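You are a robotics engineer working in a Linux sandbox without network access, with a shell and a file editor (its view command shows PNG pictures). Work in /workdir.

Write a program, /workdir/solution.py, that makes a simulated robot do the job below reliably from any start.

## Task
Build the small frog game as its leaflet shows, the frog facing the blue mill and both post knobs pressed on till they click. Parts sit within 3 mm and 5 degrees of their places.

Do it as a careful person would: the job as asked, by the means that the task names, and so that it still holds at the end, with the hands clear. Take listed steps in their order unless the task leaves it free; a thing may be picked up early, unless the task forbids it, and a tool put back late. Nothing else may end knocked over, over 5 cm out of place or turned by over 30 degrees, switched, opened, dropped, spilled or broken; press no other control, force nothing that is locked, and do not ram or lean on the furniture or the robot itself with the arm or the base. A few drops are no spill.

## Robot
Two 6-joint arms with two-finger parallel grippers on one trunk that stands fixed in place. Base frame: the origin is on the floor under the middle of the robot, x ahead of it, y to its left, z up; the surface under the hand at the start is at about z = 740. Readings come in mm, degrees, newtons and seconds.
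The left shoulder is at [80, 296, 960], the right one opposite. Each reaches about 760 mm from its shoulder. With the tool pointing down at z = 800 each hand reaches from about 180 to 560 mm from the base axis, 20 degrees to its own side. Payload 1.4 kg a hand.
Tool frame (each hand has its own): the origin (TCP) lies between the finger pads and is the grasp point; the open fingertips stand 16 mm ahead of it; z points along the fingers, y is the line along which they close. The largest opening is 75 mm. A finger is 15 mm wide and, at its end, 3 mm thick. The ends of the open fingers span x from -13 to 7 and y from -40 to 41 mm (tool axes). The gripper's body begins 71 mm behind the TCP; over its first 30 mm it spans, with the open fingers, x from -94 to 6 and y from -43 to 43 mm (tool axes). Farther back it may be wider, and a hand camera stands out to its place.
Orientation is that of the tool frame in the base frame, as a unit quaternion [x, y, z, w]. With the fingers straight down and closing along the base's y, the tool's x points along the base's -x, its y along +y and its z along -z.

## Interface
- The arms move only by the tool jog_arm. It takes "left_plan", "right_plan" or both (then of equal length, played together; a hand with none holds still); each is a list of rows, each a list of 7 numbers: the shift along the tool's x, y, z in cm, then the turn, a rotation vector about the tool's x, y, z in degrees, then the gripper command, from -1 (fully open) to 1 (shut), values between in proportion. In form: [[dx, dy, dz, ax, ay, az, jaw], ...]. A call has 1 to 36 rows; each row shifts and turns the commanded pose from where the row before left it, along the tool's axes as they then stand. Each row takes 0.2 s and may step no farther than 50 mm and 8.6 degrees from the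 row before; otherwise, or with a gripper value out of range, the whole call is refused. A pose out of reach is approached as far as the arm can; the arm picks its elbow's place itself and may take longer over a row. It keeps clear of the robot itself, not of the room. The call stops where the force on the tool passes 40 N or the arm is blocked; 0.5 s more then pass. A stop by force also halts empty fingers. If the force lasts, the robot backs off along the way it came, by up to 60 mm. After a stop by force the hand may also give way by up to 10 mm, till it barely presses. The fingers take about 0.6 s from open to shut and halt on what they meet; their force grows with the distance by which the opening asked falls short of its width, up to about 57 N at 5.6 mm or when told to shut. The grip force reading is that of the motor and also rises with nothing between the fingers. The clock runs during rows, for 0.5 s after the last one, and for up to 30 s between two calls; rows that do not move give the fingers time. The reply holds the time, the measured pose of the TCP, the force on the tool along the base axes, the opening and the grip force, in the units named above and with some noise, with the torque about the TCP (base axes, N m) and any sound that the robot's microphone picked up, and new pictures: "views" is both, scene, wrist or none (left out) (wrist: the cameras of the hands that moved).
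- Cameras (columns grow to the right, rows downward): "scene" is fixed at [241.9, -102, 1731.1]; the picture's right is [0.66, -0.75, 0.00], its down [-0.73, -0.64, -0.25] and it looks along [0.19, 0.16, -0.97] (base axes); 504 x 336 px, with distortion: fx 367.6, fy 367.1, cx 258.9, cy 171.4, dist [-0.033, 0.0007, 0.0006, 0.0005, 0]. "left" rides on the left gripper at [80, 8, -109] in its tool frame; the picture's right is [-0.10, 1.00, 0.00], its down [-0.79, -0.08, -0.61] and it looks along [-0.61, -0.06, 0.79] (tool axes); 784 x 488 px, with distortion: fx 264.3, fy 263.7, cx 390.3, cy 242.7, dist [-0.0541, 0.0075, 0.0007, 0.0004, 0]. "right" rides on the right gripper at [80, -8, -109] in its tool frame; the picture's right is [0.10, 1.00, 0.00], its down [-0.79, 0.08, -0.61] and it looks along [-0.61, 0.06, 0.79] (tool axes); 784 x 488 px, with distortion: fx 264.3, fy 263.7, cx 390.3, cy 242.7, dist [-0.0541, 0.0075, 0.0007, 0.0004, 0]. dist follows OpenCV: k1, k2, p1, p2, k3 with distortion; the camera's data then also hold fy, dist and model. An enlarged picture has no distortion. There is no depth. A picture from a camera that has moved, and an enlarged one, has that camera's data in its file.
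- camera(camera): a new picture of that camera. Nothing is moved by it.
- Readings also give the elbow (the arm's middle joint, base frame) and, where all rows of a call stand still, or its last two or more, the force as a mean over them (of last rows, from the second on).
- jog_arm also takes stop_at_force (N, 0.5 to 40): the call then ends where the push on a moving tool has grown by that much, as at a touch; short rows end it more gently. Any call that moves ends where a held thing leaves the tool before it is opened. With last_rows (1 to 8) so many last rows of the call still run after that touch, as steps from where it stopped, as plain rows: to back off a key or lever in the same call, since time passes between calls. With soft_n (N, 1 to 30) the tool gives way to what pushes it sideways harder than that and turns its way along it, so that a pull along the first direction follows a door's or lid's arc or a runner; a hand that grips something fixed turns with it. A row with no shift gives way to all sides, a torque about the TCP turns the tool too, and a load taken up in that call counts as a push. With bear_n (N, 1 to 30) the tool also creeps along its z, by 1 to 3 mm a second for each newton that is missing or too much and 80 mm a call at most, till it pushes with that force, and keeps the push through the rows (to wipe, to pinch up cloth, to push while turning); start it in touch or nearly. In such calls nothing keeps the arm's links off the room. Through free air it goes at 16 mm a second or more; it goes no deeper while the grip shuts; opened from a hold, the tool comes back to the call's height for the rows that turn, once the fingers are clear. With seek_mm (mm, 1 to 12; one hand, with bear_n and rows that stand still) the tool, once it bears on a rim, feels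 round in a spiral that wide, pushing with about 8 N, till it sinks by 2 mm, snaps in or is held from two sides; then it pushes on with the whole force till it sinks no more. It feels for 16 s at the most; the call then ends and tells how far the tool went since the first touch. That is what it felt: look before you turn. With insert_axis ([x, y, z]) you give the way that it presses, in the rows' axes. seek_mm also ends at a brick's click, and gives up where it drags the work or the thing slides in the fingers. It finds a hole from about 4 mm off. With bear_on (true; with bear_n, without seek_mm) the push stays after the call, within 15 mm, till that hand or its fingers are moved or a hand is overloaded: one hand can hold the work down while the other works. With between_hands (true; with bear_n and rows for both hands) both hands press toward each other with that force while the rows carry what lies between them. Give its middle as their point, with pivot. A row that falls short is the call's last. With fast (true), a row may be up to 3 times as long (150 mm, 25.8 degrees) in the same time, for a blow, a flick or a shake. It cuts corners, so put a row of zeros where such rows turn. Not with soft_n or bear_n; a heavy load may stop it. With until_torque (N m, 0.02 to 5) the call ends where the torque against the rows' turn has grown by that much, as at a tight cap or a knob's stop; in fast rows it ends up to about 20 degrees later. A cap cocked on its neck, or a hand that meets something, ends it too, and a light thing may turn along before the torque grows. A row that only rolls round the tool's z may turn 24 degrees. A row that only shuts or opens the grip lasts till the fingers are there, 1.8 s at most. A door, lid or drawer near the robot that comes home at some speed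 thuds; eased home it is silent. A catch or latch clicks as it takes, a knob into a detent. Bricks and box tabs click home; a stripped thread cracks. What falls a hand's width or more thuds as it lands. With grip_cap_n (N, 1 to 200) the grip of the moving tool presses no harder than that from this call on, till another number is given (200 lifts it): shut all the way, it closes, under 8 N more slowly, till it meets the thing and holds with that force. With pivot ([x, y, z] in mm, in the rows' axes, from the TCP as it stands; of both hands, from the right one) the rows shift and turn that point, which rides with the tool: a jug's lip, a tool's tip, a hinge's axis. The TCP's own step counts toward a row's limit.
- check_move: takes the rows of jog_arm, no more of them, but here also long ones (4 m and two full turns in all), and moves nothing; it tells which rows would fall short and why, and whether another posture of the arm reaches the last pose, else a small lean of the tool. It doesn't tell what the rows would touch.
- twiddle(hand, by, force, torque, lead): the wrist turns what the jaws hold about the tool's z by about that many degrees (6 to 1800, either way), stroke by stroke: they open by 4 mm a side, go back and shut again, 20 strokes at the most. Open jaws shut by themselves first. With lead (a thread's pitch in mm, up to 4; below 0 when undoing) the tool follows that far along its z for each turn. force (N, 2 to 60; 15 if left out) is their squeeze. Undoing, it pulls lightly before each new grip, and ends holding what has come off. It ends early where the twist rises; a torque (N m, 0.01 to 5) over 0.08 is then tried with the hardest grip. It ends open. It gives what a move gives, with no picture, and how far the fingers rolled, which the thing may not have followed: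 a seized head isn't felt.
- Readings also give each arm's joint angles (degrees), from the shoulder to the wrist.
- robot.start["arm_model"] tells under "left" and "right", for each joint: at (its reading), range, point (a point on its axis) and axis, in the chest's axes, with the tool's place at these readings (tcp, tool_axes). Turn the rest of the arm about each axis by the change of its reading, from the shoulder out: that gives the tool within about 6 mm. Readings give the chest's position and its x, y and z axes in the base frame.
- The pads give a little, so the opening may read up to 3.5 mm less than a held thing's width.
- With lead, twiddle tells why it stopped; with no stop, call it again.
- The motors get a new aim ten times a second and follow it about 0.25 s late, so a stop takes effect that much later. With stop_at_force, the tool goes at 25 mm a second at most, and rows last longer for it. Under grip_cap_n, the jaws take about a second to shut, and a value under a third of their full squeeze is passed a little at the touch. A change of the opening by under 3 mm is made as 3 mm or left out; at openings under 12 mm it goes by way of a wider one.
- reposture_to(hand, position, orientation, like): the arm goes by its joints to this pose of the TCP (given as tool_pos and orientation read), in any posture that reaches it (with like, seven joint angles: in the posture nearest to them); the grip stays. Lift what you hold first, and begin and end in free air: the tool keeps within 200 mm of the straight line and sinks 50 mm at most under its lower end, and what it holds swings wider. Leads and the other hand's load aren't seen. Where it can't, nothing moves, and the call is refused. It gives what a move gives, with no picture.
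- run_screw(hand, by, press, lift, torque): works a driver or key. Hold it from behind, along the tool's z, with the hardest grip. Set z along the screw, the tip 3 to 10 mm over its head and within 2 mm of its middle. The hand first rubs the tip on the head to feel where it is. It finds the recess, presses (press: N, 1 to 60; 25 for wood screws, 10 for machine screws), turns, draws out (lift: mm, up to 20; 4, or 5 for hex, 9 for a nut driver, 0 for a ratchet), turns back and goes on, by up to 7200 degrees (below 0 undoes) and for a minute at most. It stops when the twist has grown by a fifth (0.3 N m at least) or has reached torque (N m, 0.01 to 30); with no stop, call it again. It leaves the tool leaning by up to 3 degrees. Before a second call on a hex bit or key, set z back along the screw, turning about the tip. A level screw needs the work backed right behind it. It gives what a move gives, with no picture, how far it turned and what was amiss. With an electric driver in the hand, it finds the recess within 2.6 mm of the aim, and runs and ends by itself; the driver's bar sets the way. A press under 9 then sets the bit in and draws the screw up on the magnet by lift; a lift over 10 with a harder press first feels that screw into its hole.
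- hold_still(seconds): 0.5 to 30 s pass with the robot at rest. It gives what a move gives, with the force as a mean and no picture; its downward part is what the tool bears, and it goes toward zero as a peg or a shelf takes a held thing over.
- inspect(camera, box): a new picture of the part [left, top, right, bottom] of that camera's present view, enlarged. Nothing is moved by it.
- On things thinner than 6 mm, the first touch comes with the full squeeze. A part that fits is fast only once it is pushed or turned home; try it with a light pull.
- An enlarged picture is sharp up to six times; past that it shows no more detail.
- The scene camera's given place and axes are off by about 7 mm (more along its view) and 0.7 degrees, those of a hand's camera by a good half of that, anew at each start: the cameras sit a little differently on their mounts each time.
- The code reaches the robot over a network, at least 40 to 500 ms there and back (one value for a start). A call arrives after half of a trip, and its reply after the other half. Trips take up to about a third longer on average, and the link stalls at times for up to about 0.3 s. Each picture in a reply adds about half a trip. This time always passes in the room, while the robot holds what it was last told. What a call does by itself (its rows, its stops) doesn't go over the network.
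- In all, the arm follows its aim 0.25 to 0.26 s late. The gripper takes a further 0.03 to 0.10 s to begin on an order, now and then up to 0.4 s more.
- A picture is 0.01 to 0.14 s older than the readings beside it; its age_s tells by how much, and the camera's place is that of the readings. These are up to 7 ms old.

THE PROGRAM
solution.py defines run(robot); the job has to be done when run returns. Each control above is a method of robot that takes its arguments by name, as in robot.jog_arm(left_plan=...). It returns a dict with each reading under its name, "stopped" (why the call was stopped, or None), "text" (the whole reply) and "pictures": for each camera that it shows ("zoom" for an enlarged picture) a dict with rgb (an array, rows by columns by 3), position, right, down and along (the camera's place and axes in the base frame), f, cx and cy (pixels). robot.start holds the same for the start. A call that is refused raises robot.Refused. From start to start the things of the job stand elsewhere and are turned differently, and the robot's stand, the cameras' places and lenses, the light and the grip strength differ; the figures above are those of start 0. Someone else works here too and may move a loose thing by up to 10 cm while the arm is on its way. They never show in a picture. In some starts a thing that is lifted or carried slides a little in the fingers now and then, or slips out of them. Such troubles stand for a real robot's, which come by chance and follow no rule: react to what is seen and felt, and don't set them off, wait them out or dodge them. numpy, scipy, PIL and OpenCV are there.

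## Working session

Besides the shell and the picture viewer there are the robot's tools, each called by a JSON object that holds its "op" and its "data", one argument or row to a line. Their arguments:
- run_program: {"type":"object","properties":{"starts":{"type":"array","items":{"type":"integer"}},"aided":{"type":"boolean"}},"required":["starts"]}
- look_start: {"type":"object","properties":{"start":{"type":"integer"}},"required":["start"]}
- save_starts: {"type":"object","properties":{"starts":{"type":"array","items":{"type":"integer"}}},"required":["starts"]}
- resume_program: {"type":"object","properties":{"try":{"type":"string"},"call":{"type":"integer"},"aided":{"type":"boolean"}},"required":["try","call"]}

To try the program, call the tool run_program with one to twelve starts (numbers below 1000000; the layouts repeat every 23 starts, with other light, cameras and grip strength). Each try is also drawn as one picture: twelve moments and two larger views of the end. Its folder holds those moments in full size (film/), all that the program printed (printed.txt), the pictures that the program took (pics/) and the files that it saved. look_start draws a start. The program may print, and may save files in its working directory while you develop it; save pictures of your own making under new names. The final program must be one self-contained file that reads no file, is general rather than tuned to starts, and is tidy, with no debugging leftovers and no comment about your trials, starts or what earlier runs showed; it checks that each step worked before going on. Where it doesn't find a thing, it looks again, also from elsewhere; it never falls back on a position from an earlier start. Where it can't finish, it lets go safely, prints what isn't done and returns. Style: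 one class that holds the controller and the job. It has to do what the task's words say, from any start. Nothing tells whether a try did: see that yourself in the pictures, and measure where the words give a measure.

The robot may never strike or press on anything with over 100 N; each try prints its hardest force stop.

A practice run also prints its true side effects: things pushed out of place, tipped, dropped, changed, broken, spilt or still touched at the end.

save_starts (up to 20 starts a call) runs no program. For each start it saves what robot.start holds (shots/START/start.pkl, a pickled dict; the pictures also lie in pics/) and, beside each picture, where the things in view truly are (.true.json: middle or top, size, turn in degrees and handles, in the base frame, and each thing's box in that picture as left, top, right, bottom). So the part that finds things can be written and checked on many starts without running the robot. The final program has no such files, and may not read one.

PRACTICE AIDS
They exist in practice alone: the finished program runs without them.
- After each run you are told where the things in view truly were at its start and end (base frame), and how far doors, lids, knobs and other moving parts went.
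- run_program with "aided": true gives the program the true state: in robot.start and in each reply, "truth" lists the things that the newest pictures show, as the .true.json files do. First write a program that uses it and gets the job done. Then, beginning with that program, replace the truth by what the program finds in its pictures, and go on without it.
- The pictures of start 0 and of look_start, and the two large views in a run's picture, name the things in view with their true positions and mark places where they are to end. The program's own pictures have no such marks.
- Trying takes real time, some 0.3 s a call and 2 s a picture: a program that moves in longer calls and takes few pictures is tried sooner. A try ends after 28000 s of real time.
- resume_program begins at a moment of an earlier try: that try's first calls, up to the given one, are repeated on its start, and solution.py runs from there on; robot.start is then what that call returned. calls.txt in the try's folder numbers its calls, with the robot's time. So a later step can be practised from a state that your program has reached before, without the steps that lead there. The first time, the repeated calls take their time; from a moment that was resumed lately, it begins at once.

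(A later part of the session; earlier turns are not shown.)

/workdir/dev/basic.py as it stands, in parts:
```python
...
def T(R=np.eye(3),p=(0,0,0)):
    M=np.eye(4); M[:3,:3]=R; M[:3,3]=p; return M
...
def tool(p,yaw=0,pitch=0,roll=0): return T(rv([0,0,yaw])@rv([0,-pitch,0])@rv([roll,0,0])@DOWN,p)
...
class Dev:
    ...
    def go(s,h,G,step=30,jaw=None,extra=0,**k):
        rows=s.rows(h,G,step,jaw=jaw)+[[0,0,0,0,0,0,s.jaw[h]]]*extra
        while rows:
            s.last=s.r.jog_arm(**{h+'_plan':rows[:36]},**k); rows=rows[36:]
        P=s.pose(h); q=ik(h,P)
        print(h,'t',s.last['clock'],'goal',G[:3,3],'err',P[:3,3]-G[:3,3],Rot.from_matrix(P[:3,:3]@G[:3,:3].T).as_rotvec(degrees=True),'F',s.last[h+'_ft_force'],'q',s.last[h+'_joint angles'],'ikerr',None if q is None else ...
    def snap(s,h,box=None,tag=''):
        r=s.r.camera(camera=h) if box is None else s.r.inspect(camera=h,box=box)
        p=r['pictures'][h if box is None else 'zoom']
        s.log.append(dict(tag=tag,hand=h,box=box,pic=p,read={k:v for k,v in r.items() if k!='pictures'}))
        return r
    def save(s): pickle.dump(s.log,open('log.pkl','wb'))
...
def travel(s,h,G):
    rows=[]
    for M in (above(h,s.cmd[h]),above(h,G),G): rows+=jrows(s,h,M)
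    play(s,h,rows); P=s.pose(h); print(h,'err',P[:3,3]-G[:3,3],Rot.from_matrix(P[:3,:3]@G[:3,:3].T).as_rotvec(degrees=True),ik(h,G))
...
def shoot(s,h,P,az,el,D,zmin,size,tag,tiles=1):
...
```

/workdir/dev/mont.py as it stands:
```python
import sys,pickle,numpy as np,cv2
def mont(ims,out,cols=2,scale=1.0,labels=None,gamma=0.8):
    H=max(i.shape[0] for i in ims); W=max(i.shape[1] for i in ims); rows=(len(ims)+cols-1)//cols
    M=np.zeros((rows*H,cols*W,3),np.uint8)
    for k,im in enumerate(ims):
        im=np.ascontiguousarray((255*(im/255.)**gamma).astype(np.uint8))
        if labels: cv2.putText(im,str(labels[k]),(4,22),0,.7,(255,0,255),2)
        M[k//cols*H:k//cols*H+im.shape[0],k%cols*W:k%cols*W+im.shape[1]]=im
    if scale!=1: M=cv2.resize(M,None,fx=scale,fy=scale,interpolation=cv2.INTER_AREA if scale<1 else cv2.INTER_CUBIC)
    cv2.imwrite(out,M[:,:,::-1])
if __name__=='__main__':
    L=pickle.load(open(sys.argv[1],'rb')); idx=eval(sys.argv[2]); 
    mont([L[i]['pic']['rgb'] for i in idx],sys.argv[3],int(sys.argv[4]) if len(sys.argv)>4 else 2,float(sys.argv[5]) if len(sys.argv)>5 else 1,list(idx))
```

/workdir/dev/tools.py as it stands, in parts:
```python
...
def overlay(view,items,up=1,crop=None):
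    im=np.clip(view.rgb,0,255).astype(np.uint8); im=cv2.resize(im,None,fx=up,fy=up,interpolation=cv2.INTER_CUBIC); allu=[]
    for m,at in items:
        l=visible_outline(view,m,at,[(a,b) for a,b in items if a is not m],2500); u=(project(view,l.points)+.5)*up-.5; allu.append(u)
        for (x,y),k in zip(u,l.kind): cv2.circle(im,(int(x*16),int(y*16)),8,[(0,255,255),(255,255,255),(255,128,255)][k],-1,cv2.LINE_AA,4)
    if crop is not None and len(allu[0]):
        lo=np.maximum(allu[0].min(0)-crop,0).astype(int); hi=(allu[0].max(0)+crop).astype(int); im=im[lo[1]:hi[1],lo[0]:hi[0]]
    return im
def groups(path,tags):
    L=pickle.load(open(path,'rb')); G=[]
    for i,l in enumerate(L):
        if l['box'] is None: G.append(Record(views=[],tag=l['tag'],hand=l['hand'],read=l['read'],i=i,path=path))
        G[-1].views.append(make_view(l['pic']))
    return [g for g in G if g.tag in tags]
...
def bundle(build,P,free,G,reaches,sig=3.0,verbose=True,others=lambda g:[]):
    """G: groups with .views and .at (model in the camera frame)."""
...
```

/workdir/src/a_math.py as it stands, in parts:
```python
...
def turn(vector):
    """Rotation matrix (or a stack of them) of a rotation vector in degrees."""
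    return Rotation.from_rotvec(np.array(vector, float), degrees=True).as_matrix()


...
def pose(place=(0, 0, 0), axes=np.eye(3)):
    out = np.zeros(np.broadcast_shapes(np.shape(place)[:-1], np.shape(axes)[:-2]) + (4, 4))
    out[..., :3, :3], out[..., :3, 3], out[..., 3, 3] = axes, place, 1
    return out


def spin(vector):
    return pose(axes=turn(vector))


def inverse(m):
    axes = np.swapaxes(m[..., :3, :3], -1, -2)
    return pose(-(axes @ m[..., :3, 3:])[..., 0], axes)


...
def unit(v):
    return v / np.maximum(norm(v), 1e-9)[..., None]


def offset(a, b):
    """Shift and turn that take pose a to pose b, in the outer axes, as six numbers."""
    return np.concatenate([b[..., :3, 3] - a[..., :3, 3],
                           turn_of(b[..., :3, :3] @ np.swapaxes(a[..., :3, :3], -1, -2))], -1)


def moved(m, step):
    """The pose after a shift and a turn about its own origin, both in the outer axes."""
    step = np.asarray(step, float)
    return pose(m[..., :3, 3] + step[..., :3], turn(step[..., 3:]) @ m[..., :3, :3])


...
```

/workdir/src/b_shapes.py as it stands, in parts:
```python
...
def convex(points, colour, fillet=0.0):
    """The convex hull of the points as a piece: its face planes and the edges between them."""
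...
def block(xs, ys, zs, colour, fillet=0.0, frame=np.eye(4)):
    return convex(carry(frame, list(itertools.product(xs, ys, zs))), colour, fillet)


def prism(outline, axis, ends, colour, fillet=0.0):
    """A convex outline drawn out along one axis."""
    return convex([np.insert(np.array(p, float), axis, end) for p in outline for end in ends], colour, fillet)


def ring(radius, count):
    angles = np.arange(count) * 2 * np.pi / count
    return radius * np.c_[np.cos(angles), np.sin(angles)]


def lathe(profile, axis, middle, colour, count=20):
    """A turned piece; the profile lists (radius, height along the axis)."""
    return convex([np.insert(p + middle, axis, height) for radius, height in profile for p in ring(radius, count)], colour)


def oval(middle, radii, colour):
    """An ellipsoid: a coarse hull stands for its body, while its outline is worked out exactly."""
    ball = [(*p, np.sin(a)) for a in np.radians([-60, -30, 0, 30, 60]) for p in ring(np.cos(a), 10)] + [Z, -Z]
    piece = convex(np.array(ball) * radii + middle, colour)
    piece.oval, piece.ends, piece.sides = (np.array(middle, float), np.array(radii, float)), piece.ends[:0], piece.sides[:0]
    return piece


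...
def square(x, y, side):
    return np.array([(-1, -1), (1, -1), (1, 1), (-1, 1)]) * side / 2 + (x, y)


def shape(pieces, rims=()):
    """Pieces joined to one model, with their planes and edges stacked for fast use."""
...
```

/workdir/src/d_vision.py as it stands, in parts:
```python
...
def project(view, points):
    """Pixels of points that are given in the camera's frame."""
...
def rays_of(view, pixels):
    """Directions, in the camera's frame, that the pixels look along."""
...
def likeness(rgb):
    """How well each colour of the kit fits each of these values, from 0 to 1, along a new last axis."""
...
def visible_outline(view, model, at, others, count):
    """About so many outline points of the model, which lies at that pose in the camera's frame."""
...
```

View /workdir/pics/a.png

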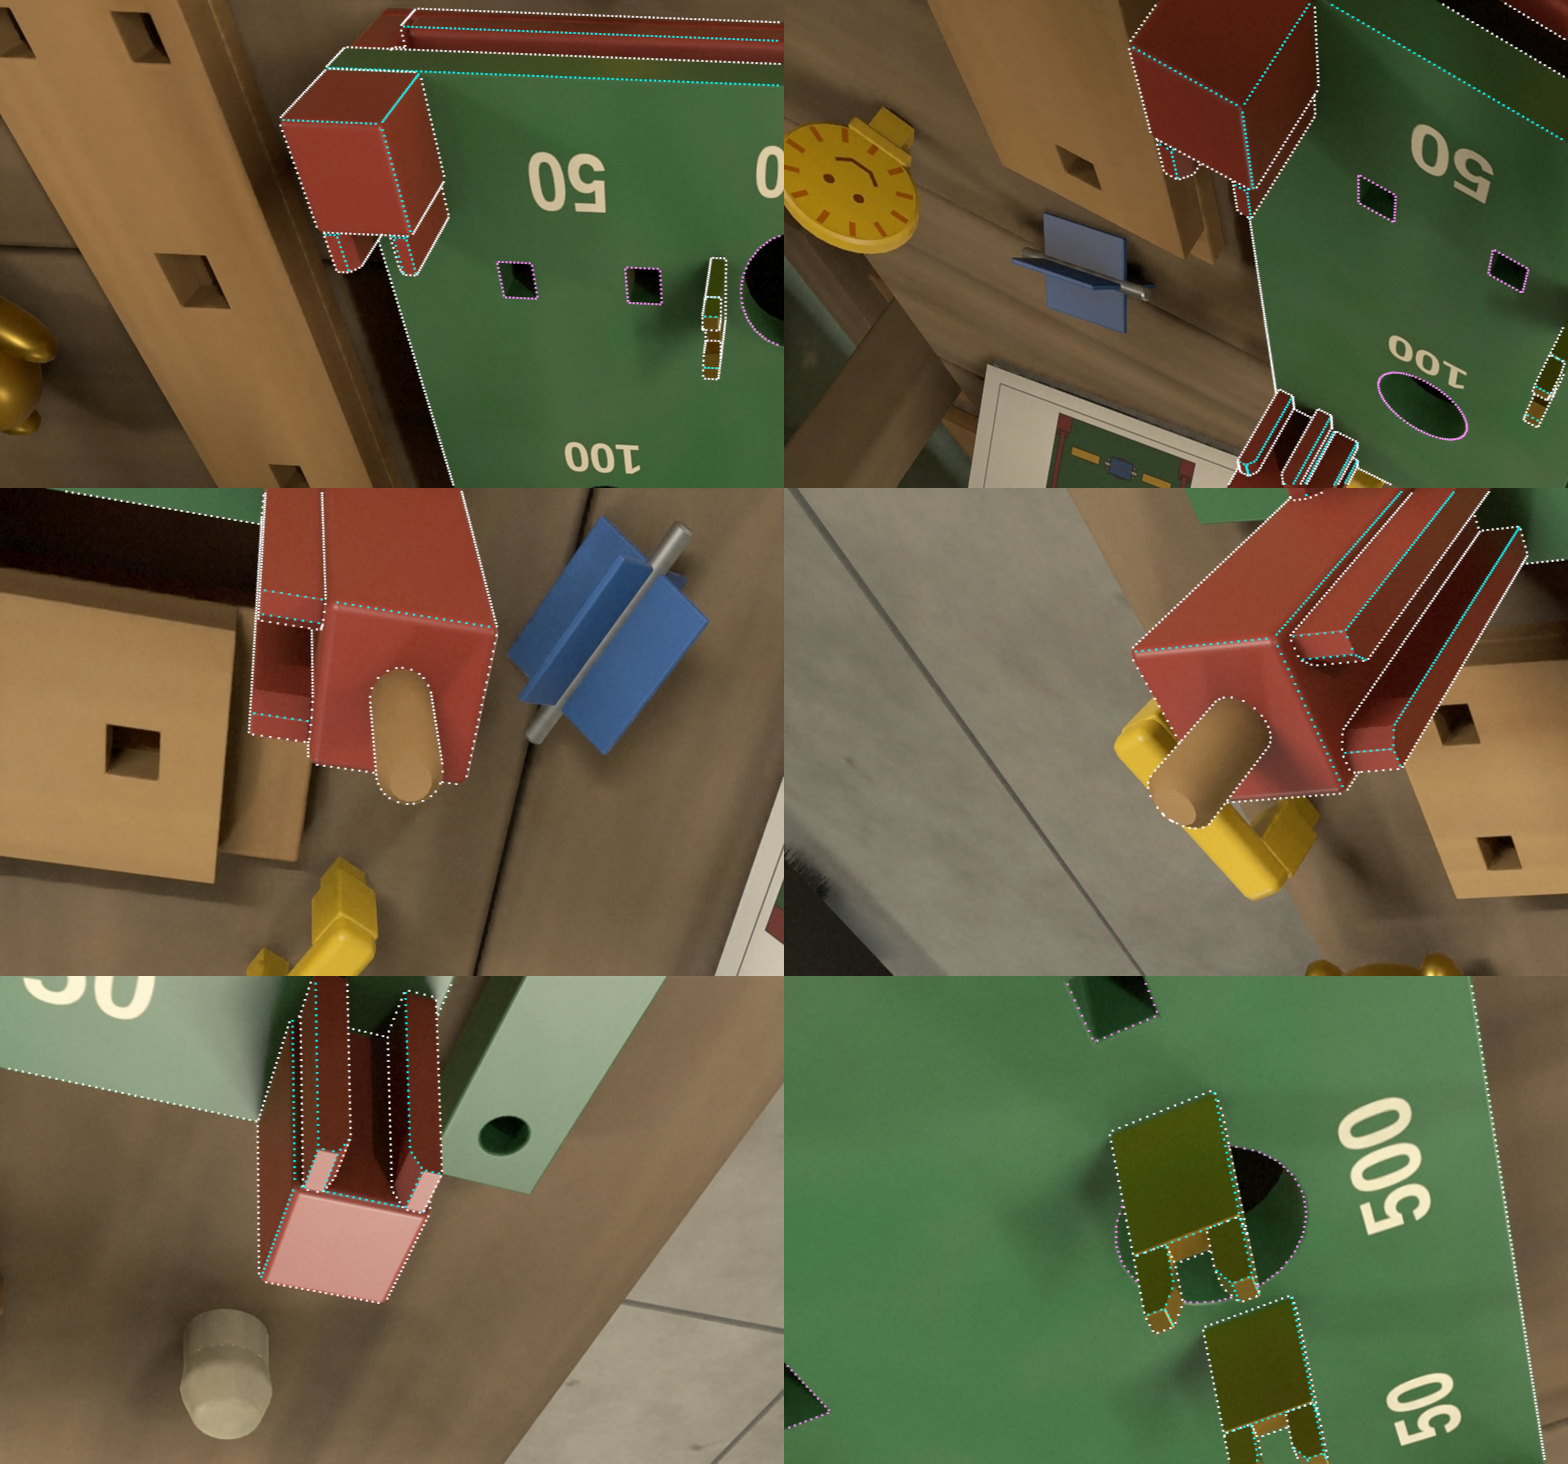

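```bash
cd /workdir; cat >> dev/models.py <<'E'
F0=dict(pg=7,ph=12,by=4,bz=26,bx_=22,by_=22,bz_=16,hx=19,hy=12,hz=19,hx_=6.5,hy_=15,hz_=7,fx=16,fy=-16,fz=16,fx_=4.5,fy_=8,fz_=4.5,
 lw=16,ly=-28,lz=21,lt=2,la=0,uw=16,uy=-28,uz=42,ut=2.2,ua=20,ul=24,ex=10,ey=-12,ez=43,er=5,px=10,py=-16,pz=44,pr=2.4,mw=13,my=-19,jf=1.5)
def frog_model(p):
    p=Record(**p); P=[block((-p.pg,p.pg),(-p.pg,p.pg),(0,p.ph+4),YELLOW),oval((0,p.by,p.bz),(p.bx_,p.by_,p.bz_),YELLOW),
      block((-p.lw,p.lw),(0,22),(-p.lt,p.lt),YELLOW,p.jf,pose((0,p.ly,p.lz),turn([-p.la,0,0]))),
      block((-p.uw,p.uw),(0,p.ul),(-p.ut,p.ut),YELLOW,p.jf,pose((0,p.uy,p.uz),turn([-p.ua,0,0])))]
    for s in(-1,1): P+=[oval((s*p.hx,p.hy,p.hz),(p.hx_,p.hy_,p.hz_),YELLOW),oval((s*p.fx,p.fy,p.fz),(p.fx_,p.fy_,p.fz_),YELLOW),oval((s*p.ex,p.ey,p.ez),[p.er]*3,YELLOW),oval((s*p.px,p.py,p.pz),[p.pr]*3,PLAIN)]
    return shape(P)
M0=dict(L=27,r=2.5,c=.4,bl=17,bw=16.5,bt=1,f=.4)
def mill_model(p):
    p=Record(**p); return shape([lathe([(p.r-p.c,-p.L),(p.r,p.c-p.L),(p.r,p.L-p.c),(p.r-p.c,p.L)],0,(0,0),PLAIN,12)]+[block((-p.bl,p.bl),(-p.bw,p.bw),(-p.bt,p.bt),BLUE,p.f,spin([a,0,0])) for a in(45,-45)])
S0=dict(pg=5,ph=10,cw=10,cd=6,ch=14,r=20,t=5,z=33,c=1.2,ct=1.2)
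def sun_model(p):
    p=Record(**p); return shape([block((-p.pg,p.pg),(-p.pg,p.pg),(0,p.ph),YELLOW),block((-p.cw,p.cw),(-p.cd,p.cd),(p.ph,p.ch),YELLOW,.8),lathe([(p.r-p.c,-p.t),(p.r,p.ct-p.t),(p.r,p.t-p.ct),(p.r-p.c,p.t)],1,(0,p.z),YELLOW,24)])
B0=dict(pg=4,ph=10,x=17,lw=6,ld=6,lh=32,w=23,d=6,h=40,f=2,lf=.5)
def bridge_model(p):
    p=Record(**p); P=[block((-p.w,p.w),(-p.d,p.d),(p.lh,p.h),YELLOW,p.f)]
    for s in(-1,1): P+=[block((s*p.x-p.pg,s*p.x+p.pg),(-p.pg,p.pg),(0,p.ph),YELLOW),block((s*p.x-p.lw,s*p.x+p.lw),(-p.ld,p.ld),(p.ph,p.lh),YELLOW,p.lf)]
    return shape(P)
R0=dict(L=112,w=12,h=13,x=99,r=4.5,s=11)
def rail_model(p):
    p=Record(**p); return shape([block((-p.L,p.L),(-p.w,p.w),(0,p.h),GREEN,.2)],[rim(square(0,0,p.s),p.h,GREEN)]+[rim(ring(p.r,16)+(s*p.x,0),p.h,GREEN) for s in(-1,1)])
K0=dict(r=10.5,h=12,r1=10.5,r2=11.5,h2=16,r3=8,h3=24.5,r4=6,H=26)
def knob_model(p):
    p=Record(**p); return shape([lathe([(p.r,0),(p.r,p.h)],2,(0,0),CREAM,24),lathe([(p.r1,p.h),(p.r2,p.h2),(p.r3,p.h3),(p.r4,p.H)],2,(0,0),CREAM,24)])
D0=dict(L=72,t=4,H=70,h=28,xa=-60,xb=55,BL=87,BH=89,gap=38,z=10)
def side_piece(p,y=0,z=0): return prism([(-p.L,z),(p.L,z),(p.L,z+p.H),(p.xb,z+p.H),(-p.L,z+p.h)],1,(y-p.t,y+p.t),RED,.2)
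D0.update(hl=75,hw=52,hh=10,bx=48,bl=8,bt=7,bh=28,bg=4.5); del D0['xa']
def boards_model(p):
    p=Record(**p); P=[side_piece(p,0,p.z),side_piece(p,-p.gap,p.z),block((-p.BL,p.BL),(p.gap-p.t,p.gap+p.t),(p.z,p.z+p.BH),CREAM,.5),block((-p.hl,p.hl),(-p.hw,p.hw),(0,p.z),WOOD,.8)]
    for y in(-p.gap,0,p.gap):
        for s in(-1,1):
            for t in(-1,1): P.append(block((s*p.bx-p.bl,s*p.bx+p.bl),(y+t*p.bg,y+t*(p.bg+p.bt)),(p.z,p.bh),WOOD,.5))
    return shape(P)
E
cat >> dev/tools.py <<'E'
def init(m,path,tags,W,tries=12,slack=8,skip=(),jit=5):
    G=[]; rng=np.random.default_rng(0)
    for g in groups(path,tags):
        if g.i in skip: continue
        v=g.views[0]; like=likeness(v.rgb); S=[(x,x.camera,[]) for x in g.views]
        l=visible_outline(v,m,inverse(v.camera)@W,[],300)
        if len(l.points)<5: continue
        u=project(v,l.points); n=project(v,l.points+.05*l.across)-u; n=unit(n); k=(l.kind==1)&(l.colour!=PLAIN); u,n,c=u[k],n[k],l.colour[k]; best=[]
        for dx in range(-30,31,2):
            for dy in range(-30,31,2):
                a=np.clip(u+(dx,dy)-1.5*n,0,v.size-1).astype(int); b=np.clip(u+(dx,dy)+2.5*n,0,v.size-1).astype(int)
                best.append(((like[a[:,1],a[:,0],c]-like[b[:,1],b[:,0],c]).sum(),dx,dy))
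        _,dx,dy=max(best); r0=rays_of(v,u.mean(0)); r1=rays_of(v,u.mean(0)+(dx,dy))
        W1=v.camera@spin(np.degrees(np.cross(r0,r1)))@inverse(v.camera)@W
        r=max((fit(m,moved(W1,np.r_[rng.normal(size=3)*jit*(k>0)*.4,0,0,0]),S,slack,(6,3)) for k in range(tries)),key=lambda r:r.score)
        g.at=inverse(v.camera)@r.pose; g.W=W; print(g.i,offset(W,r.pose),round(r.share,2)); G.append(g)
    return G
def W_(x,y,z,yaw): return pose([x,y,z],turn([0,0,yaw]))
R6,R7,R8='runs/006_start22/log.pkl','runs/007_start10/log.pkl','runs/008_start10/log.pkl'
E
cat > dev/t2.py <<'E'
exec(open('dev/tools.py').read())
ims=[]; out={}
def do(name,build,P,G,fixed,reach=(2,1.5,1,.7,.5),show=(0,1)):
    P=bundle(build,P,[k for k in P if k not in fixed],G,reach); out[name]=P; m=build(P)
    for i in show: ims.append(overlay(G[i].views[-1],[(m,G[i].at)]))
m=mill_model(M0); do('mill',mill_model,M0,init(m,R6,['mill'],W_(574,-336,752.5,107),4,3),['L'])
m=sun_model(S0); do('sun',sun_model,S0,init(m,R6,['sun'],W_(558,-405,740,65),4,3)+init(m,R8,['sun'],W_(390,-406,740,-134),4,3),['r'],show=(0,4))
m=bridge_model(B0); do('bridge',bridge_model,B0,init(m,R8,['bridge'],W_(266,-296,740,-74),4,3,skip=(6,)),['w','h'],show=(1,2))
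m=rail_model(R0); do('rail',rail_model,R0,init(m,R8,['rail'],W_(303,-130,740,-92),4,8),['L'],show=())
m=knob_model(K0); do('knob',knob_model,K0,init(m,R7,['knob'],W_(378,205,740,0),4,3),['H'])
mont(ims,'pics/a.png',3,.7)
E
export OMP_NUM_THREADS=1; time python3 dev/t2.py
```

```text
43 [ 1.11 -3.59  9.84 -0.31 -3.52 -0.09] 0.7
47 [ 6.08 -3.43  5.71 -0.51 -3.14  0.34] 0.65
51 [ 6.66  1.03  6.35  0.4  -2.58 -0.02] 0.73
rms 0.083 w 0.44 r=2.50 c=0.30 bl=17.48 bw=16.91 bt=0.96 f=0.20
45 [ 4.61 -6.14  7.78 -0.9  -3.59  0.19] 0.59
49 [ 5.86 -7.64  1.67 -1.19 -2.59 -0.71] 0.57
53 [ 2.7  -7.71  4.16 -1.79 -2.2   0.08] 0.69
14 [-12.52  -7.04 -11.25  -4.85   0.99   0.87] 0.37
16 [-3.49 -1.75  8.15 -3.69 -1.1   0.02] 0.52
rms 0.089 w 0.46 pg=5.00 ph=9.61 cw=8.96 cd=6.07 ch=13.91 t=5.15 z=31.21 c=1.24 ct=1.39
8 [ -5.25  -5.93 -12.55  -2.34  -2.41   4.52] 0.76
10 [ 4.95 -6.38 -3.64 -1.84 -3.76  3.57] 0.62
12 [12.36  1.93  2.31 -2.8  -3.78  3.38] 0.65
rms 0.093 w 0.42 pg=4.15 ph=9.92 x=17.33 lw=6.17 ld=6.06 lh=31.27 d=5.98 f=1.97 lf=0.82
18 [ 7.31 -0.9  -5.92 -0.79 -1.53  3.24] 0.57
23 [ 6.57 16.11  7.23 -0.26 -2.59  1.92] 0.9
28 [  7.67 -10.63 -13.87  -2.79  -2.31   2.45] 0.62
rms 0.176 w 0.47 w=11.72 h=13.11 x=99.06 r=4.80 s=11.22
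47 [ 7.14 -5.64 -1.6  -2.36 -2.87  0.67] 0.32
49 [ 5.39 -4.54  0.07 -0.02  0.18  0.1 ] 0.41
rms 0.094 w 0.29 r=11.67 h=11.04 r1=8.78 r2=12.49 h2=16.43 r3=9.08 h3=24.59 r4=7.48
real	0m8.900s
user	0m7.940s
sys	0m0.653s
```

View /workdir/pics/a.png

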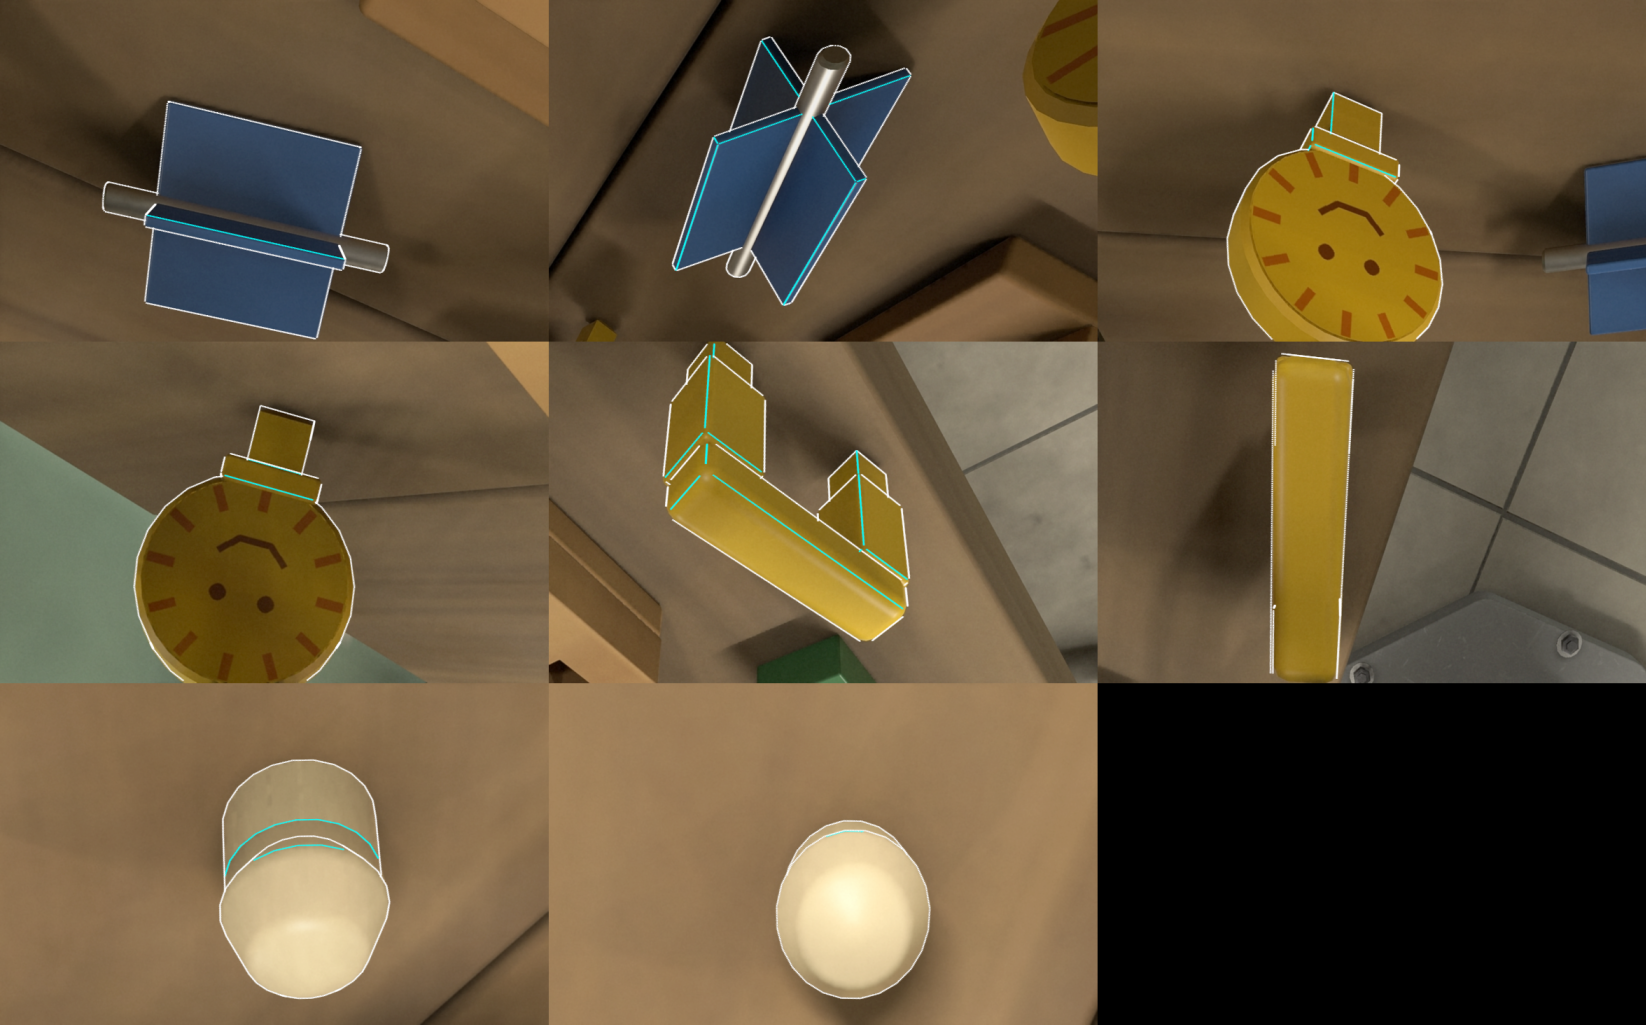

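```bash
cd /workdir; cat > dev/e1.py <<'E'
def run(robot):
    d=Dev(robot)
    th=[t for t in robot.start['truth'] ] if isinstance(robot.start['truth'],list) else robot.start['truth']
    print(str(th)[:300])
    c=robot.start['pictures']['scene']['position']
    if abs(c[0]-122.4)<1:
        travel(d,'right',tool([300,-420,1000])); h='left'
        for az,el in ((90,30),(45,50),(140,60),(0,85),(-90,50),(180,65)):
            shoot(d,h,[263,1,763],az,el,180,820,85,'frog')
        for az,el in ((90,20),(150,18),(60,25),(120,35)):
            shoot(d,h,[413,232,753],az,el,150,775,40,'knob')
        travel(d,'left',tool([330,130,960],-90,0))
        for k,(M,jaw) in enumerate(((tool([330,-60,900],0,20),-1),(tool([330,-60,900],60,20),-1),(tool([330,-60,900],-60,20),-1),(tool([330,-60,930],0,20,50),-1),(tool([330,-60,900],0,20),1))):
            travel(d,'right',M); d.go('right',M,jaw=jaw,extra=4); d.snap('left',tag='grip'); d.snap('right',tag='own')
            d.snap('right',[260,160,520,322],'own')
            r=robot.camera(camera='scene'); p=r['pictures']['scene']
            cc=np.c_[p['right'],p['down'],p['along']].T@(M[:3,3]-60*M[:3,2]-p['position']); u=p['f']*cc[:2]/cc[2]+[p['cx'],p['cy']]
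            d.snap('scene',[int(x) for x in (u[0]-60,u[1]-40,u[0]+60,u[1]+40)],'scene')
    else:
        travel(d,'left',tool([300,420,1000])); h='right'
        for az,el in ((-150,80),(-100,45),(180,50),(-60,70)):
            shoot(d,h,[588,-135,752],az,el,170,830,70,'sun')
        for az,el in ((-100,25),(-166,25),(-60,45),(180,80)):
            shoot(d,h,[504,-232,764],az,el,190,800,85,'frog')
        for az,el in ((-173,20),(-120,25),(180,50)):
            shoot(d,h,[432,-254,760],az,el,170,790,75,'bridge')
    d.save()
E
cat dev/basic.py dev/e1.py > solution.py
```

```text
(no output)
```

{"op": "run_program", "data": {
  "starts": [12,11],
  "aided": true
}}

```text
start 12: the program ran to its end; ended at 99 s after 69 calls; force stops 0; side effects: none; picture: runs/009_start12/film.png
truly, at the start (base frame, mm): small frog game base middle [472.0, -83.0, 818.0], turned -89.0 degrees; brass frog middle [263.0, 1.0, 763.0], turned 5.0 degrees; blue mill middle [406.0, -365.0, 753.0], turned 95.0 degrees; yellow bridge middle [474.0, -341.0, 760.0], turned -54.0 degrees; sloping side board middle [535.0, 70.0, 785.0], turned 5.0 degrees; yellow bridge middle [648.0, -308.0, 760.0], turned -144.0 degrees; sloping side board middle [532.0, 108.0, 785.0], turned 5.0 degrees; lettered back board middle [528.0, 146.0, 794.0], turned 5.0 degrees; top rail middle [318.0, -60.0, 746.0], turned -98.0 degrees; yellow sun middle [597.0, -254.0, 766.0], turned 34.0 degrees; post knob middle [413.0, 232.0, 753.0], turned 7.0 degrees; post knob middle [307.0, 190.0, 753.0], turned -138.0 degrees; peg holder middle [415.0, -260.0, 752.0], turned -90.0 degrees; board holder middle [532.0, 108.0, 754.0], turned 5.0 degrees
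truly, at the end (base frame, mm): small frog game base middle [472.0, -83.0, 818.0], turned -89.0 degrees; brass frog middle [263.0, 1.0, 763.0], turned 5.0 degrees; blue mill middle [406.0, -365.0, 753.0], turned 95.0 degrees; yellow bridge middle [474.0, -341.0, 760.0], turned -54.0 degrees; sloping side board middle [535.0, 70.0, 785.0], turned 5.0 degrees; yellow bridge middle [648.0, -308.0, 760.0], turned -144.0 degrees; sloping side board middle [532.0, 108.0, 785.0], turned 5.0 degrees; lettered back board middle [528.0, 146.0, 794.0], turned 5.0 degrees; top rail middle [318.0, -60.0, 746.0], turned -98.0 degrees; yellow sun middle [597.0, -254.0, 766.0], turned 34.0 degrees; post knob middle [413.0, 232.0, 753.0], turned 7.0 degrees; post knob middle [307.0, 190.0, 753.0], turned -138.0 degrees; board holder middle [532.0, 108.0, 754.0], turned 5.0 degrees; peg holder middle [415.0, -260.0, 752.0], turned -90.0 degrees; piston wing nut middle [430.0, 470.0, 751.0], turned -90.0 degrees; frog game leaflet middle [738.0, -27.0, 873.0], turned -89.0 degrees
rm would meet the other arm; short by 1.0 mm and 5.0 degrees)'] ['stopped', 'text', 'clock', 'right hand out of reach, approached as far as the arm can', "right joints allow a turn about the tool's z of", 'chest position', 'chest axes', 'truth', 'pictures']
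resync [40.8, 13.9, 0.0, 74.7, 76.4, 99.8, 28.6]
right err [  1.3 -15.4 138.7] [ -2.23   1.17 -49.26] [ 40.82  13.52   0.   107.64  39.87  83.55 -18.1 ]
right t 85.9 goal [330. -60. 900.] err [  2.4 -14.3 138.6] [ -1.96   1.2  -48.64] F [-0.2, 0.6, 1.4] q [40.7, 13.9, 0.0, 74.8, 75.9, 99.4, 28.0] ikerr 0.1 None
['right hand out of reach, approached as far as the arm can: row 1 (row 1: the arm would meet the other arm; short by 23.0 mm and 0.0 degrees)'] ['stopped', 'text', 'clock', 'right hand out of reach, approached as far as the arm can', "right joints allow a turn about the tool's z of", 'chest position', 'chest axes', 'truth', 'pictures']
resync [40.7, 13.9, 0.0, 74.8, 75.9, 99.4, 28.0]
right err [  2.4 -14.3 138.6] [ 0.06  2.38 71.34] [ 44.02  23.54   0.    93.29  68.21 109.38 104.89]
right t 88.7 goal [330. -60. 900.] err [ 2.7 -9.6 99. ] [ 0.54  1.75 49.67] F [2.0, 1.9, 1.9] q [41.7, 14.7, 0.0, 82.8, 71.4, 104.6, 50.4] ikerr 0.1 None
['right hand out of reach, approached as far as the arm can: row 6 (row 6: joint 4 at its end (1 is at the shoulder); short by 2.0 mm and 6.0 degrees)'] ['stopped', 'text', 'clock', 'right hand out of reach, approached as far as the arm can', "right joints allow a turn about the tool's z of", 'chest position', 'chest axes', 'truth', 'pictures']
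resync [38.3, 21.3, 0.0, 63.3, 87.7, 91.7, 38.8]
right err [ -7.4  -3.9 115. ] [-45.24  12.62 -11.61] [ 22.28   1.9    0.   130.54   8.28  51.28  27.17]
right t 93.8 goal [330. -60. 930.] err [1.8 2.1 1.4] [-0.28  0.22 -0.13] F [0.1, 0.5, 1.9] q [22.6, 2.3, 0.0, 129.6, 8.9, 51.7, 27.5] ikerr 0.1 None
['right hand out of reach, approached as far as the arm can: row 11 (row 11: the arm would meet the other arm; short by 7.0 mm and 5.0 degrees)'] ['stopped', 'text', 'clock', 'right hand out of reach, approached as far as the arm can', "right joints allow a turn about the tool's z of", 'chest position', 'chest axes', 'truth', 'pictures']
resync [40.8, 11.4, 0.0, 95.8, 55.5, 97.2, 39.5]
right err [ 0.9  3.  62.2] [5.49 2.15 1.2 ] [ 43.32  15.16   0.   105.18  44.83 103.57  41.55]
right t 98.7 goal [330. -60. 900.] err [ 0.4  2.9 61.9] [5.31 2.15 0.94] F [-2.1, -1.3, -1.4] q [40.9, 11.4, 0.0, 95.8, 55.7, 97.5, 39.8] ikerr 0.1 None

start 11: the program ran to its end; ended at 80 s after 36 calls; force stops 0; side effects: none; picture: runs/009_start11/film.png
truly, at the start (base frame, mm): small frog game base middle [505.0, 20.0, 818.0], turned -90.0 degrees; brass frog middle [504.0, -232.0, 764.0], turned 14.0 degrees; blue mill middle [646.0, -91.0, 753.0], turned -65.0 degrees; yellow bridge middle [432.0, -254.0, 760.0], turned -83.0 degrees; sloping side board middle [552.0, 197.0, 785.0], turned -2.0 degrees; yellow bridge middle [316.0, -121.0, 760.0], turned 106.0 degrees; sloping side board middle [553.0, 235.0, 785.0], turned -2.0 degrees; lettered back board middle [554.0, 273.0, 794.0], turned -2.0 degrees; top rail middle [371.0, 20.0, 746.0], turned -92.0 degrees; yellow sun middle [588.0, -135.0, 752.0], turned 7.0 degrees; post knob middle [324.0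, -23.0, 753.0], turned 60.0 degrees; post knob middle [467.0, 341.0, 753.0], turned 172.0 degrees; peg holder middle [465.0, -160.0, 752.0], turned -90.0 degrees; board holder middle [553.0, 235.0, 754.0], turned -2.0 degrees
truly, at the end (base frame, mm): small frog game base middle [505.0, 20.0, 818.0], turned -90.0 degrees; brass frog middle [491.0, -300.0, 762.0], turned 30.0 degrees; blue mill middle [646.0, -91.0, 753.0], turned -65.0 degrees; yellow bridge middle [409.0, -257.0, 746.0], turned -83.0 degrees; sloping side board middle [552.0, 197.0, 785.0], turned -2.0 degrees; yellow bridge middle [316.0, -121.0, 760.0], turned 106.0 degrees; sloping side board middle [553.0, 235.0, 785.0], turned -2.0 degrees; lettered back board middle [554.0, 273.0, 794.0], turned -2.0 degrees; top rail middle [371.0, 20.0, 746.0], turned -92.0 degrees; yellow sun middle [588.0, -135.0, 752.0], turned 7.0 degrees; post knob middle [324.0, -23.0, 753.0], turned 60.0 degrees; post knob middle [467.0, 341.0, 753.0], turned 172.0 degrees; peg holder middle [465.0, -160.0, 752.0], turned -90.0 degrees; brass follower middle [390.0, 600.0, 745.0], turned -90.0 degrees; piston wing nut middle [480.0, 570.0, 751.0], turned -90.0 degrees; piston spacer middle [390.0, 700.0, 752.0], turned -90.0 degrees
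[{'name': 'small frog game base', 'centre': [505.0, 20.0, 818.0], 'size': [220.0, 190.0, 157.0], 'yaw': -90.0, 'tilt': 0, 'foot_top_z': [740.0, 897.0]}, {'name': 'brass frog', 'centre': [504.0, -232.0, 764.0], 'size': [51.0, 56.0, 48.0], 'yaw': 14.0, 'tilt': 0, 'foot_top_z': [740.0, 788.0]}, {'name'
left err [ 1.9  1.8 -0.9] [ 0.34 -0.11  0.23] [-22.91   7.99   0.    91.49  80.52  90.   -22.91]
right err [ 0.01 -1.15  4.  ] [-0.35 -0.15  0.17] [ 1.06 65.67  0.   42.5  72.17 63.81 86.44]
right err [-1.38 -2.25 -7.42] [-0.32  0.98 -0.51] [ 11.35  51.04   0.    64.7   41.34  57.9  -64.54]
resync [18.9, 50.7, 0.0, 61.8, 35.6, 101.0, 16.6]
right err [ 9.12 -9.23 16.17] [-0.73 -1.94 -0.93] [19.68 51.45  0.   63.55 34.76 99.87 17.13]
resync [20.8, 55.0, 0.0, 45.2, 73.1, 78.3, -112.8]
right err [-1.74  8.53 33.42] [ 2.2  -2.37  0.67] [  20.27   59.27    0.     44.3    72.62   79.56 -112.83]
resync [-6.3, 38.6, 0.0, 103.0, 29.2, 49.9, -86.3]
right err [ -9.68  -2.99 -34.13] [-2.14  3.81  0.08] [ -6.71  34.18   0.   102.93  30.05  47.32 -86.07]
right err [0.88 0.41 0.46] [0.78 0.17 0.41] [  5.74  19.76   0.   130.51 -11.81  80.1   -1.61]
right err [-2.93  1.45 -1.2 ] [0.45 0.35 0.11] [   3.97   57.99    0.     51.07   81.11   66.21 -106.47]
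right err [-0.1   2.78  1.42] [ 0.68 -0.31  0.74] [-7.66 51.04  0.   73.62 56.94 68.09 64.65]
right err [-1.58  1.21 -1.44] [1.16 0.14 0.24] [  4.43  12.22   0.   152.28 -32.82  89.58   8.1 ]
right err [-0.3   0.36 -0.69] [ 0.12 -0.09  0.06] [ -7.7   22.39   0.   125.68  11.96  51.27 -55.17]
right err [-0.38  0.47 -0.87] [1.12 0.28 0.78] [  5.59  25.92   0.   112.74  23.65  91.82  13.91]
```

```bash
cd /workdir; python3 -c "
import pickle
for r in ('12','11'):
    L=pickle.load(open(f'runs/009_start{r}/log.pkl','rb'))
    print([(i,l['tag'][:4]) for i,l in enumerate(L) if l['box'] is not None])"; python3 - <<'E'
import sys; sys.path.insert(0,'dev')
from mont import *
A=pickle.load(open('runs/009_start12/log.pkl','rb')); B=pickle.load(open('runs/009_start11/log.pkl','rb'))
mont([A[i]['pic']['rgb'] for i in (1,3,5,7,9,13,15)]+[B[i]['pic']['rgb'] for i in (1,3)],'pics/a.png',3,.7,[1,3,5,7,9,13,15,1,3])
E
```

```text
[(1, 'frog'), (3, 'frog'), (5, 'frog'), (7, 'frog'), (9, 'frog'), (11, 'frog'), (13, 'knob'), (15, 'knob'), (17, 'knob'), (19, 'knob'), (22, 'own'), (23, 'scen'), (26, 'own'), (27, 'scen'), (30, 'own'), (31, 'scen'), (34, 'own'), (35, 'scen'), (38, 'own'), (39, 'scen')]
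[(1, 'sun'), (3, 'sun'), (5, 'sun'), (7, 'sun'), (9, 'frog'), (11, 'frog'), (13, 'frog'), (15, 'frog'), (17, 'brid'), (19, 'brid'), (21, 'brid')]
```

View /workdir/pics/a.png

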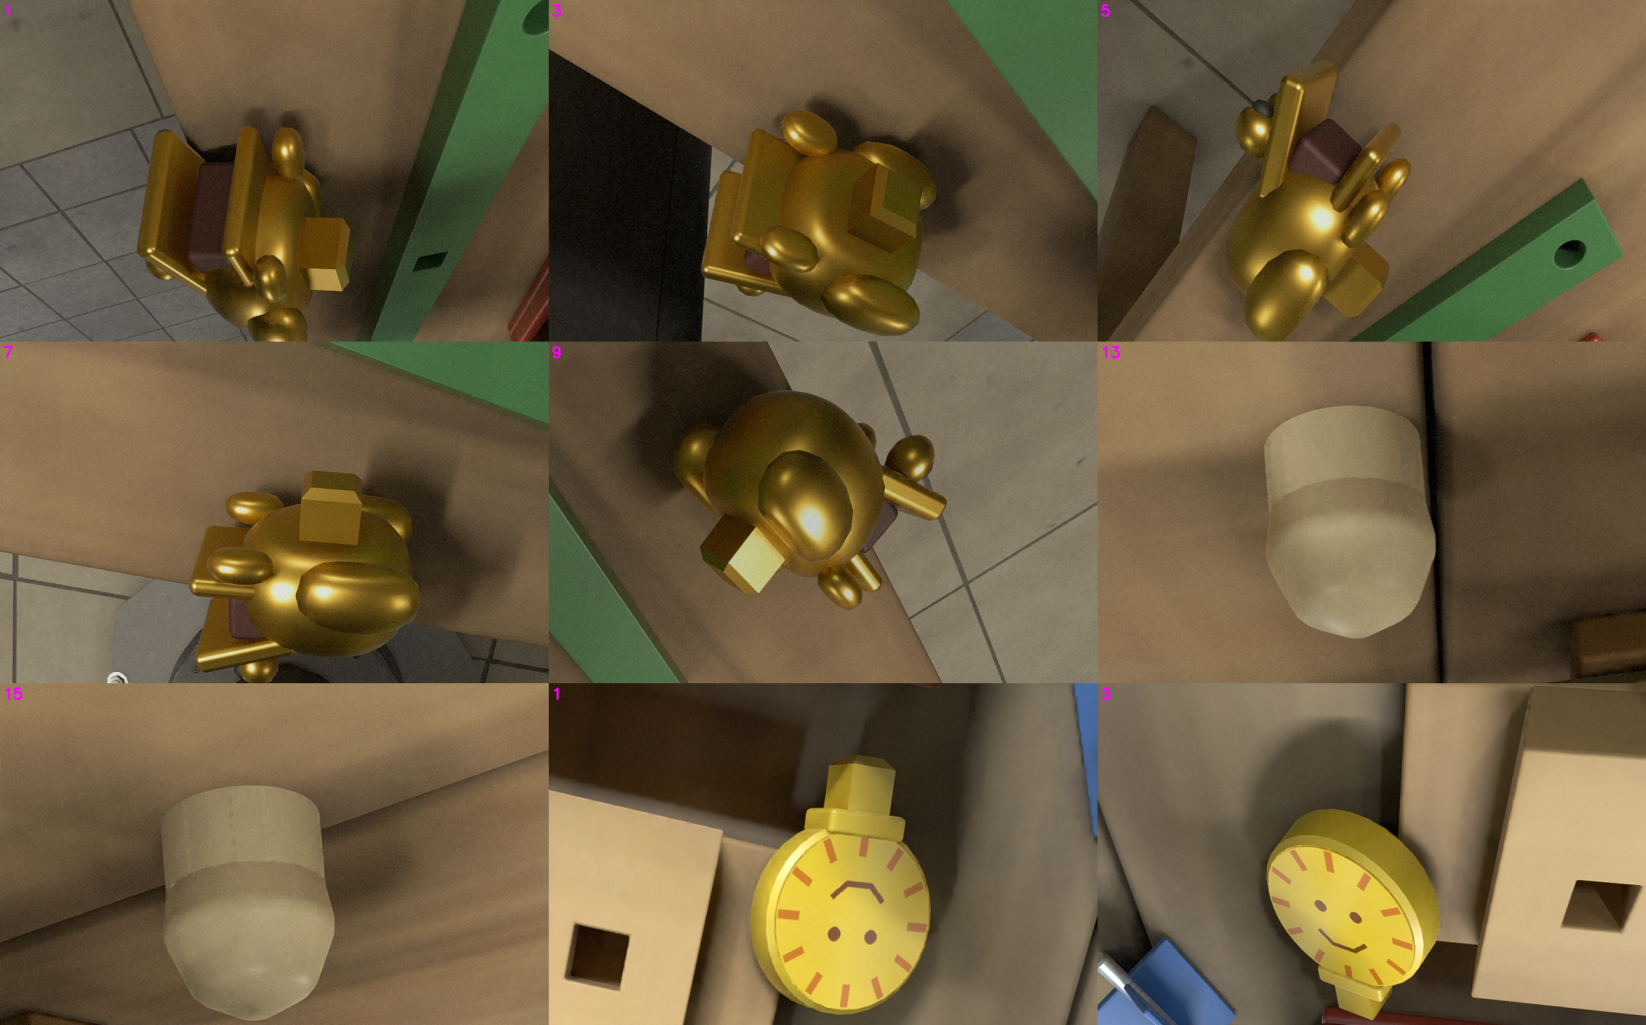

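```bash
cd /workdir; python3 - <<'E'
s=open('dev/models.py').read()
s=s.replace("F0=dict(pg=7,","def peg(x,half,top,c,ch): return convex([(x+a*w,b*w,z) for a in(-1,1) for b in(-1,1) for w,z in((half-c,0),(half,ch),(half,top))],YELLOW)\nF0=dict(c=2,ch=2,pg=7,")
s=s.replace("block((-p.pg,p.pg),(-p.pg,p.pg),(0,p.ph+4),YELLOW)","peg(0,p.pg,16,p.c,p.ch)")
s=s.replace("block((-p.pg,p.pg),(-p.pg,p.pg),(0,p.ph),YELLOW),block((-p.cw","peg(0,p.pg,p.ph,p.pc,p.pch),block((-p.cw").replace("S0=dict(pg=5,ph=10,cw=10,cd=6,ch=14","S0=dict(pc=2,pch=2,pg=5,ph=11.5,cw=9,cd=6,ch=15.7")
s=s.replace("block((s*p.x-p.pg,s*p.x+p.pg),(-p.pg,p.pg),(0,p.ph),YELLOW)","peg(s*p.x,p.pg,p.ph,p.pc,p.pch)").replace("B0=dict(pg=4,ph=10","B0=dict(pc=1.5,pch=2,pg=4,ph=11")
s=s.replace("K0=dict(r=10.5,h=12,r1=10.5,r2=11.5,h2=16,r3=8,h3=24.5,r4=6,H=26)","K0=dict(r=10.7,h=12,r1=10.5,r2=11.5,h2=16,r3=8,h3=23,r4=1,H=26)")
open('dev/models.py','w').write(s)
E
cat > dev/t2.py <<'E'
exec(open('dev/tools.py').read())
ims=[]; out={}
def do(name,build,P,G,fixed,reach=(2,1.5,1,.7,.5),show=(0,1)):
    P=bundle(build,P,[k for k in P if k not in fixed],G,reach); out[name]=P; m=build(P)
    for i in show: ims.append(overlay(G[i].views[-1],[(m,G[i].at)]))
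    return P
A,B='runs/009_start12/log.pkl','runs/009_start11/log.pkl'
m=knob_model(K0); do('knob',knob_model,K0,init(m,R7,['knob'],W_(378,205,740,0),4,3)+init(m,A,['knob'],W_(413,232,740,0),4,3),['r2'],show=(0,3))
m=frog_model(F0); G=init(m,R6,['frog'],W_(444,-407,740,-41),8,4)
F=do('frog',frog_model,F0,G,['pg','ph','mw','my','jf','c','ch','by','bz'],(4,3,3,2,2,1.5,1,1),show=(0,1,2,3))
pickle.dump(F,open('dev/frog0.pkl','wb'))
m=boards_model(D0); G=init(m,R7,['boards'],W_(483,80,740,-16),8,10)
D=bundle(boards_model,D0,[k for k in D0 if k not in('BL','z')],G,(6,5,4,3,2,1.5,1)); m=boards_model(D)
for i in (1,2,4): ims.append(overlay(G[i].views[0],[(m,G[i].at)],3,20)[:488,:784])
mont(ims,'pics/a.png',3,.7)
E
export OMP_NUM_THREADS=1; time python3 dev/t2.py
```

```text
47 [ 6.03 -3.13  1.16  0.45 -1.99  0.95] 0.44
49 [ 5.33 -4.76 -0.09 -0.7   0.44 -0.07] 0.44
12 [-3.37 -0.99  1.93 -1.14 -0.38 -1.24] 0.44
14 [-0.29 -5.09  6.7  -2.01 -1.87 -1.25] 0.46
16 [-5.81  0.07  1.15 -1.41  0.51 -0.94] 0.41
18 [-1.08 -6.17  3.66 -1.75 -1.21 -1.07] 0.58
rms 0.076 w 0.4 r=10.71 h=14.70 r1=11.53 h2=15.61 r3=8.17 h3=23.08 r4=2.41 H=26.19
35 [ 5.2  -3.82  1.38 -2.75 -2.31 -0.31] 0.36
37 [ 2.66 -8.29  2.61 -3.92  0.07 -0.48] 0.3
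39 [ 2.59 -1.33  8.55 -2.93 -1.57 -0.21] 0.36
41 [ 3.38 -0.48 -2.81 -1.06 -2.48 -0.44] 0.38
rms 0.117 w 0.34 bx_=23.78 by_=20.98 bz_=16.06 hx=18.59 hy=10.79 hz=20.89 hx_=6.37 hy_=14.51 hz_=9.22 fx=16.17 fy=-16.43 fz=17.02 fx_=4.30 fy_=7.52 fz_=4.32 lw=15.64 ly=-28.80 lz=24.45 lt=2.31 la=1.46? uw=15.62 uy=-27.84? uz=45.80 ut=2.19 ua=19.69? ul=25.40 ex=9.82 ey=-12.36 ez=47.64 er=5.21 px=10.26 py=-16.34? pz=48.88 pr=2.48
51 [  3.49 -17.44  11.6   -6.53  -0.12   3.47] 0.1
56 [ 1.11  2.79  0.17  3.63 -0.34 -3.19] 0.4
61 [ 0.31 -3.85  2.04 -0.81 -3.26 -2.59] 0.34
66 [-12.34   3.43   4.39  -0.38  -0.55  -4.15] 0.28
71 [-4.04  9.57  0.8   2.73  3.43 -2.99] 0.26
rms 0.142 w 0.23 L=72.12 t=4.06 H=67.98 h=27.84 xb=42.03 BH=87.36 gap=38.12 hl=75.74 hw=50.34 hh=10.00? bx=45.29 bl=7.85 bt=6.54 bh=25.74 bg=5.00
real	0m32.506s
user	0m31.395s
sys	0m0.769s
```

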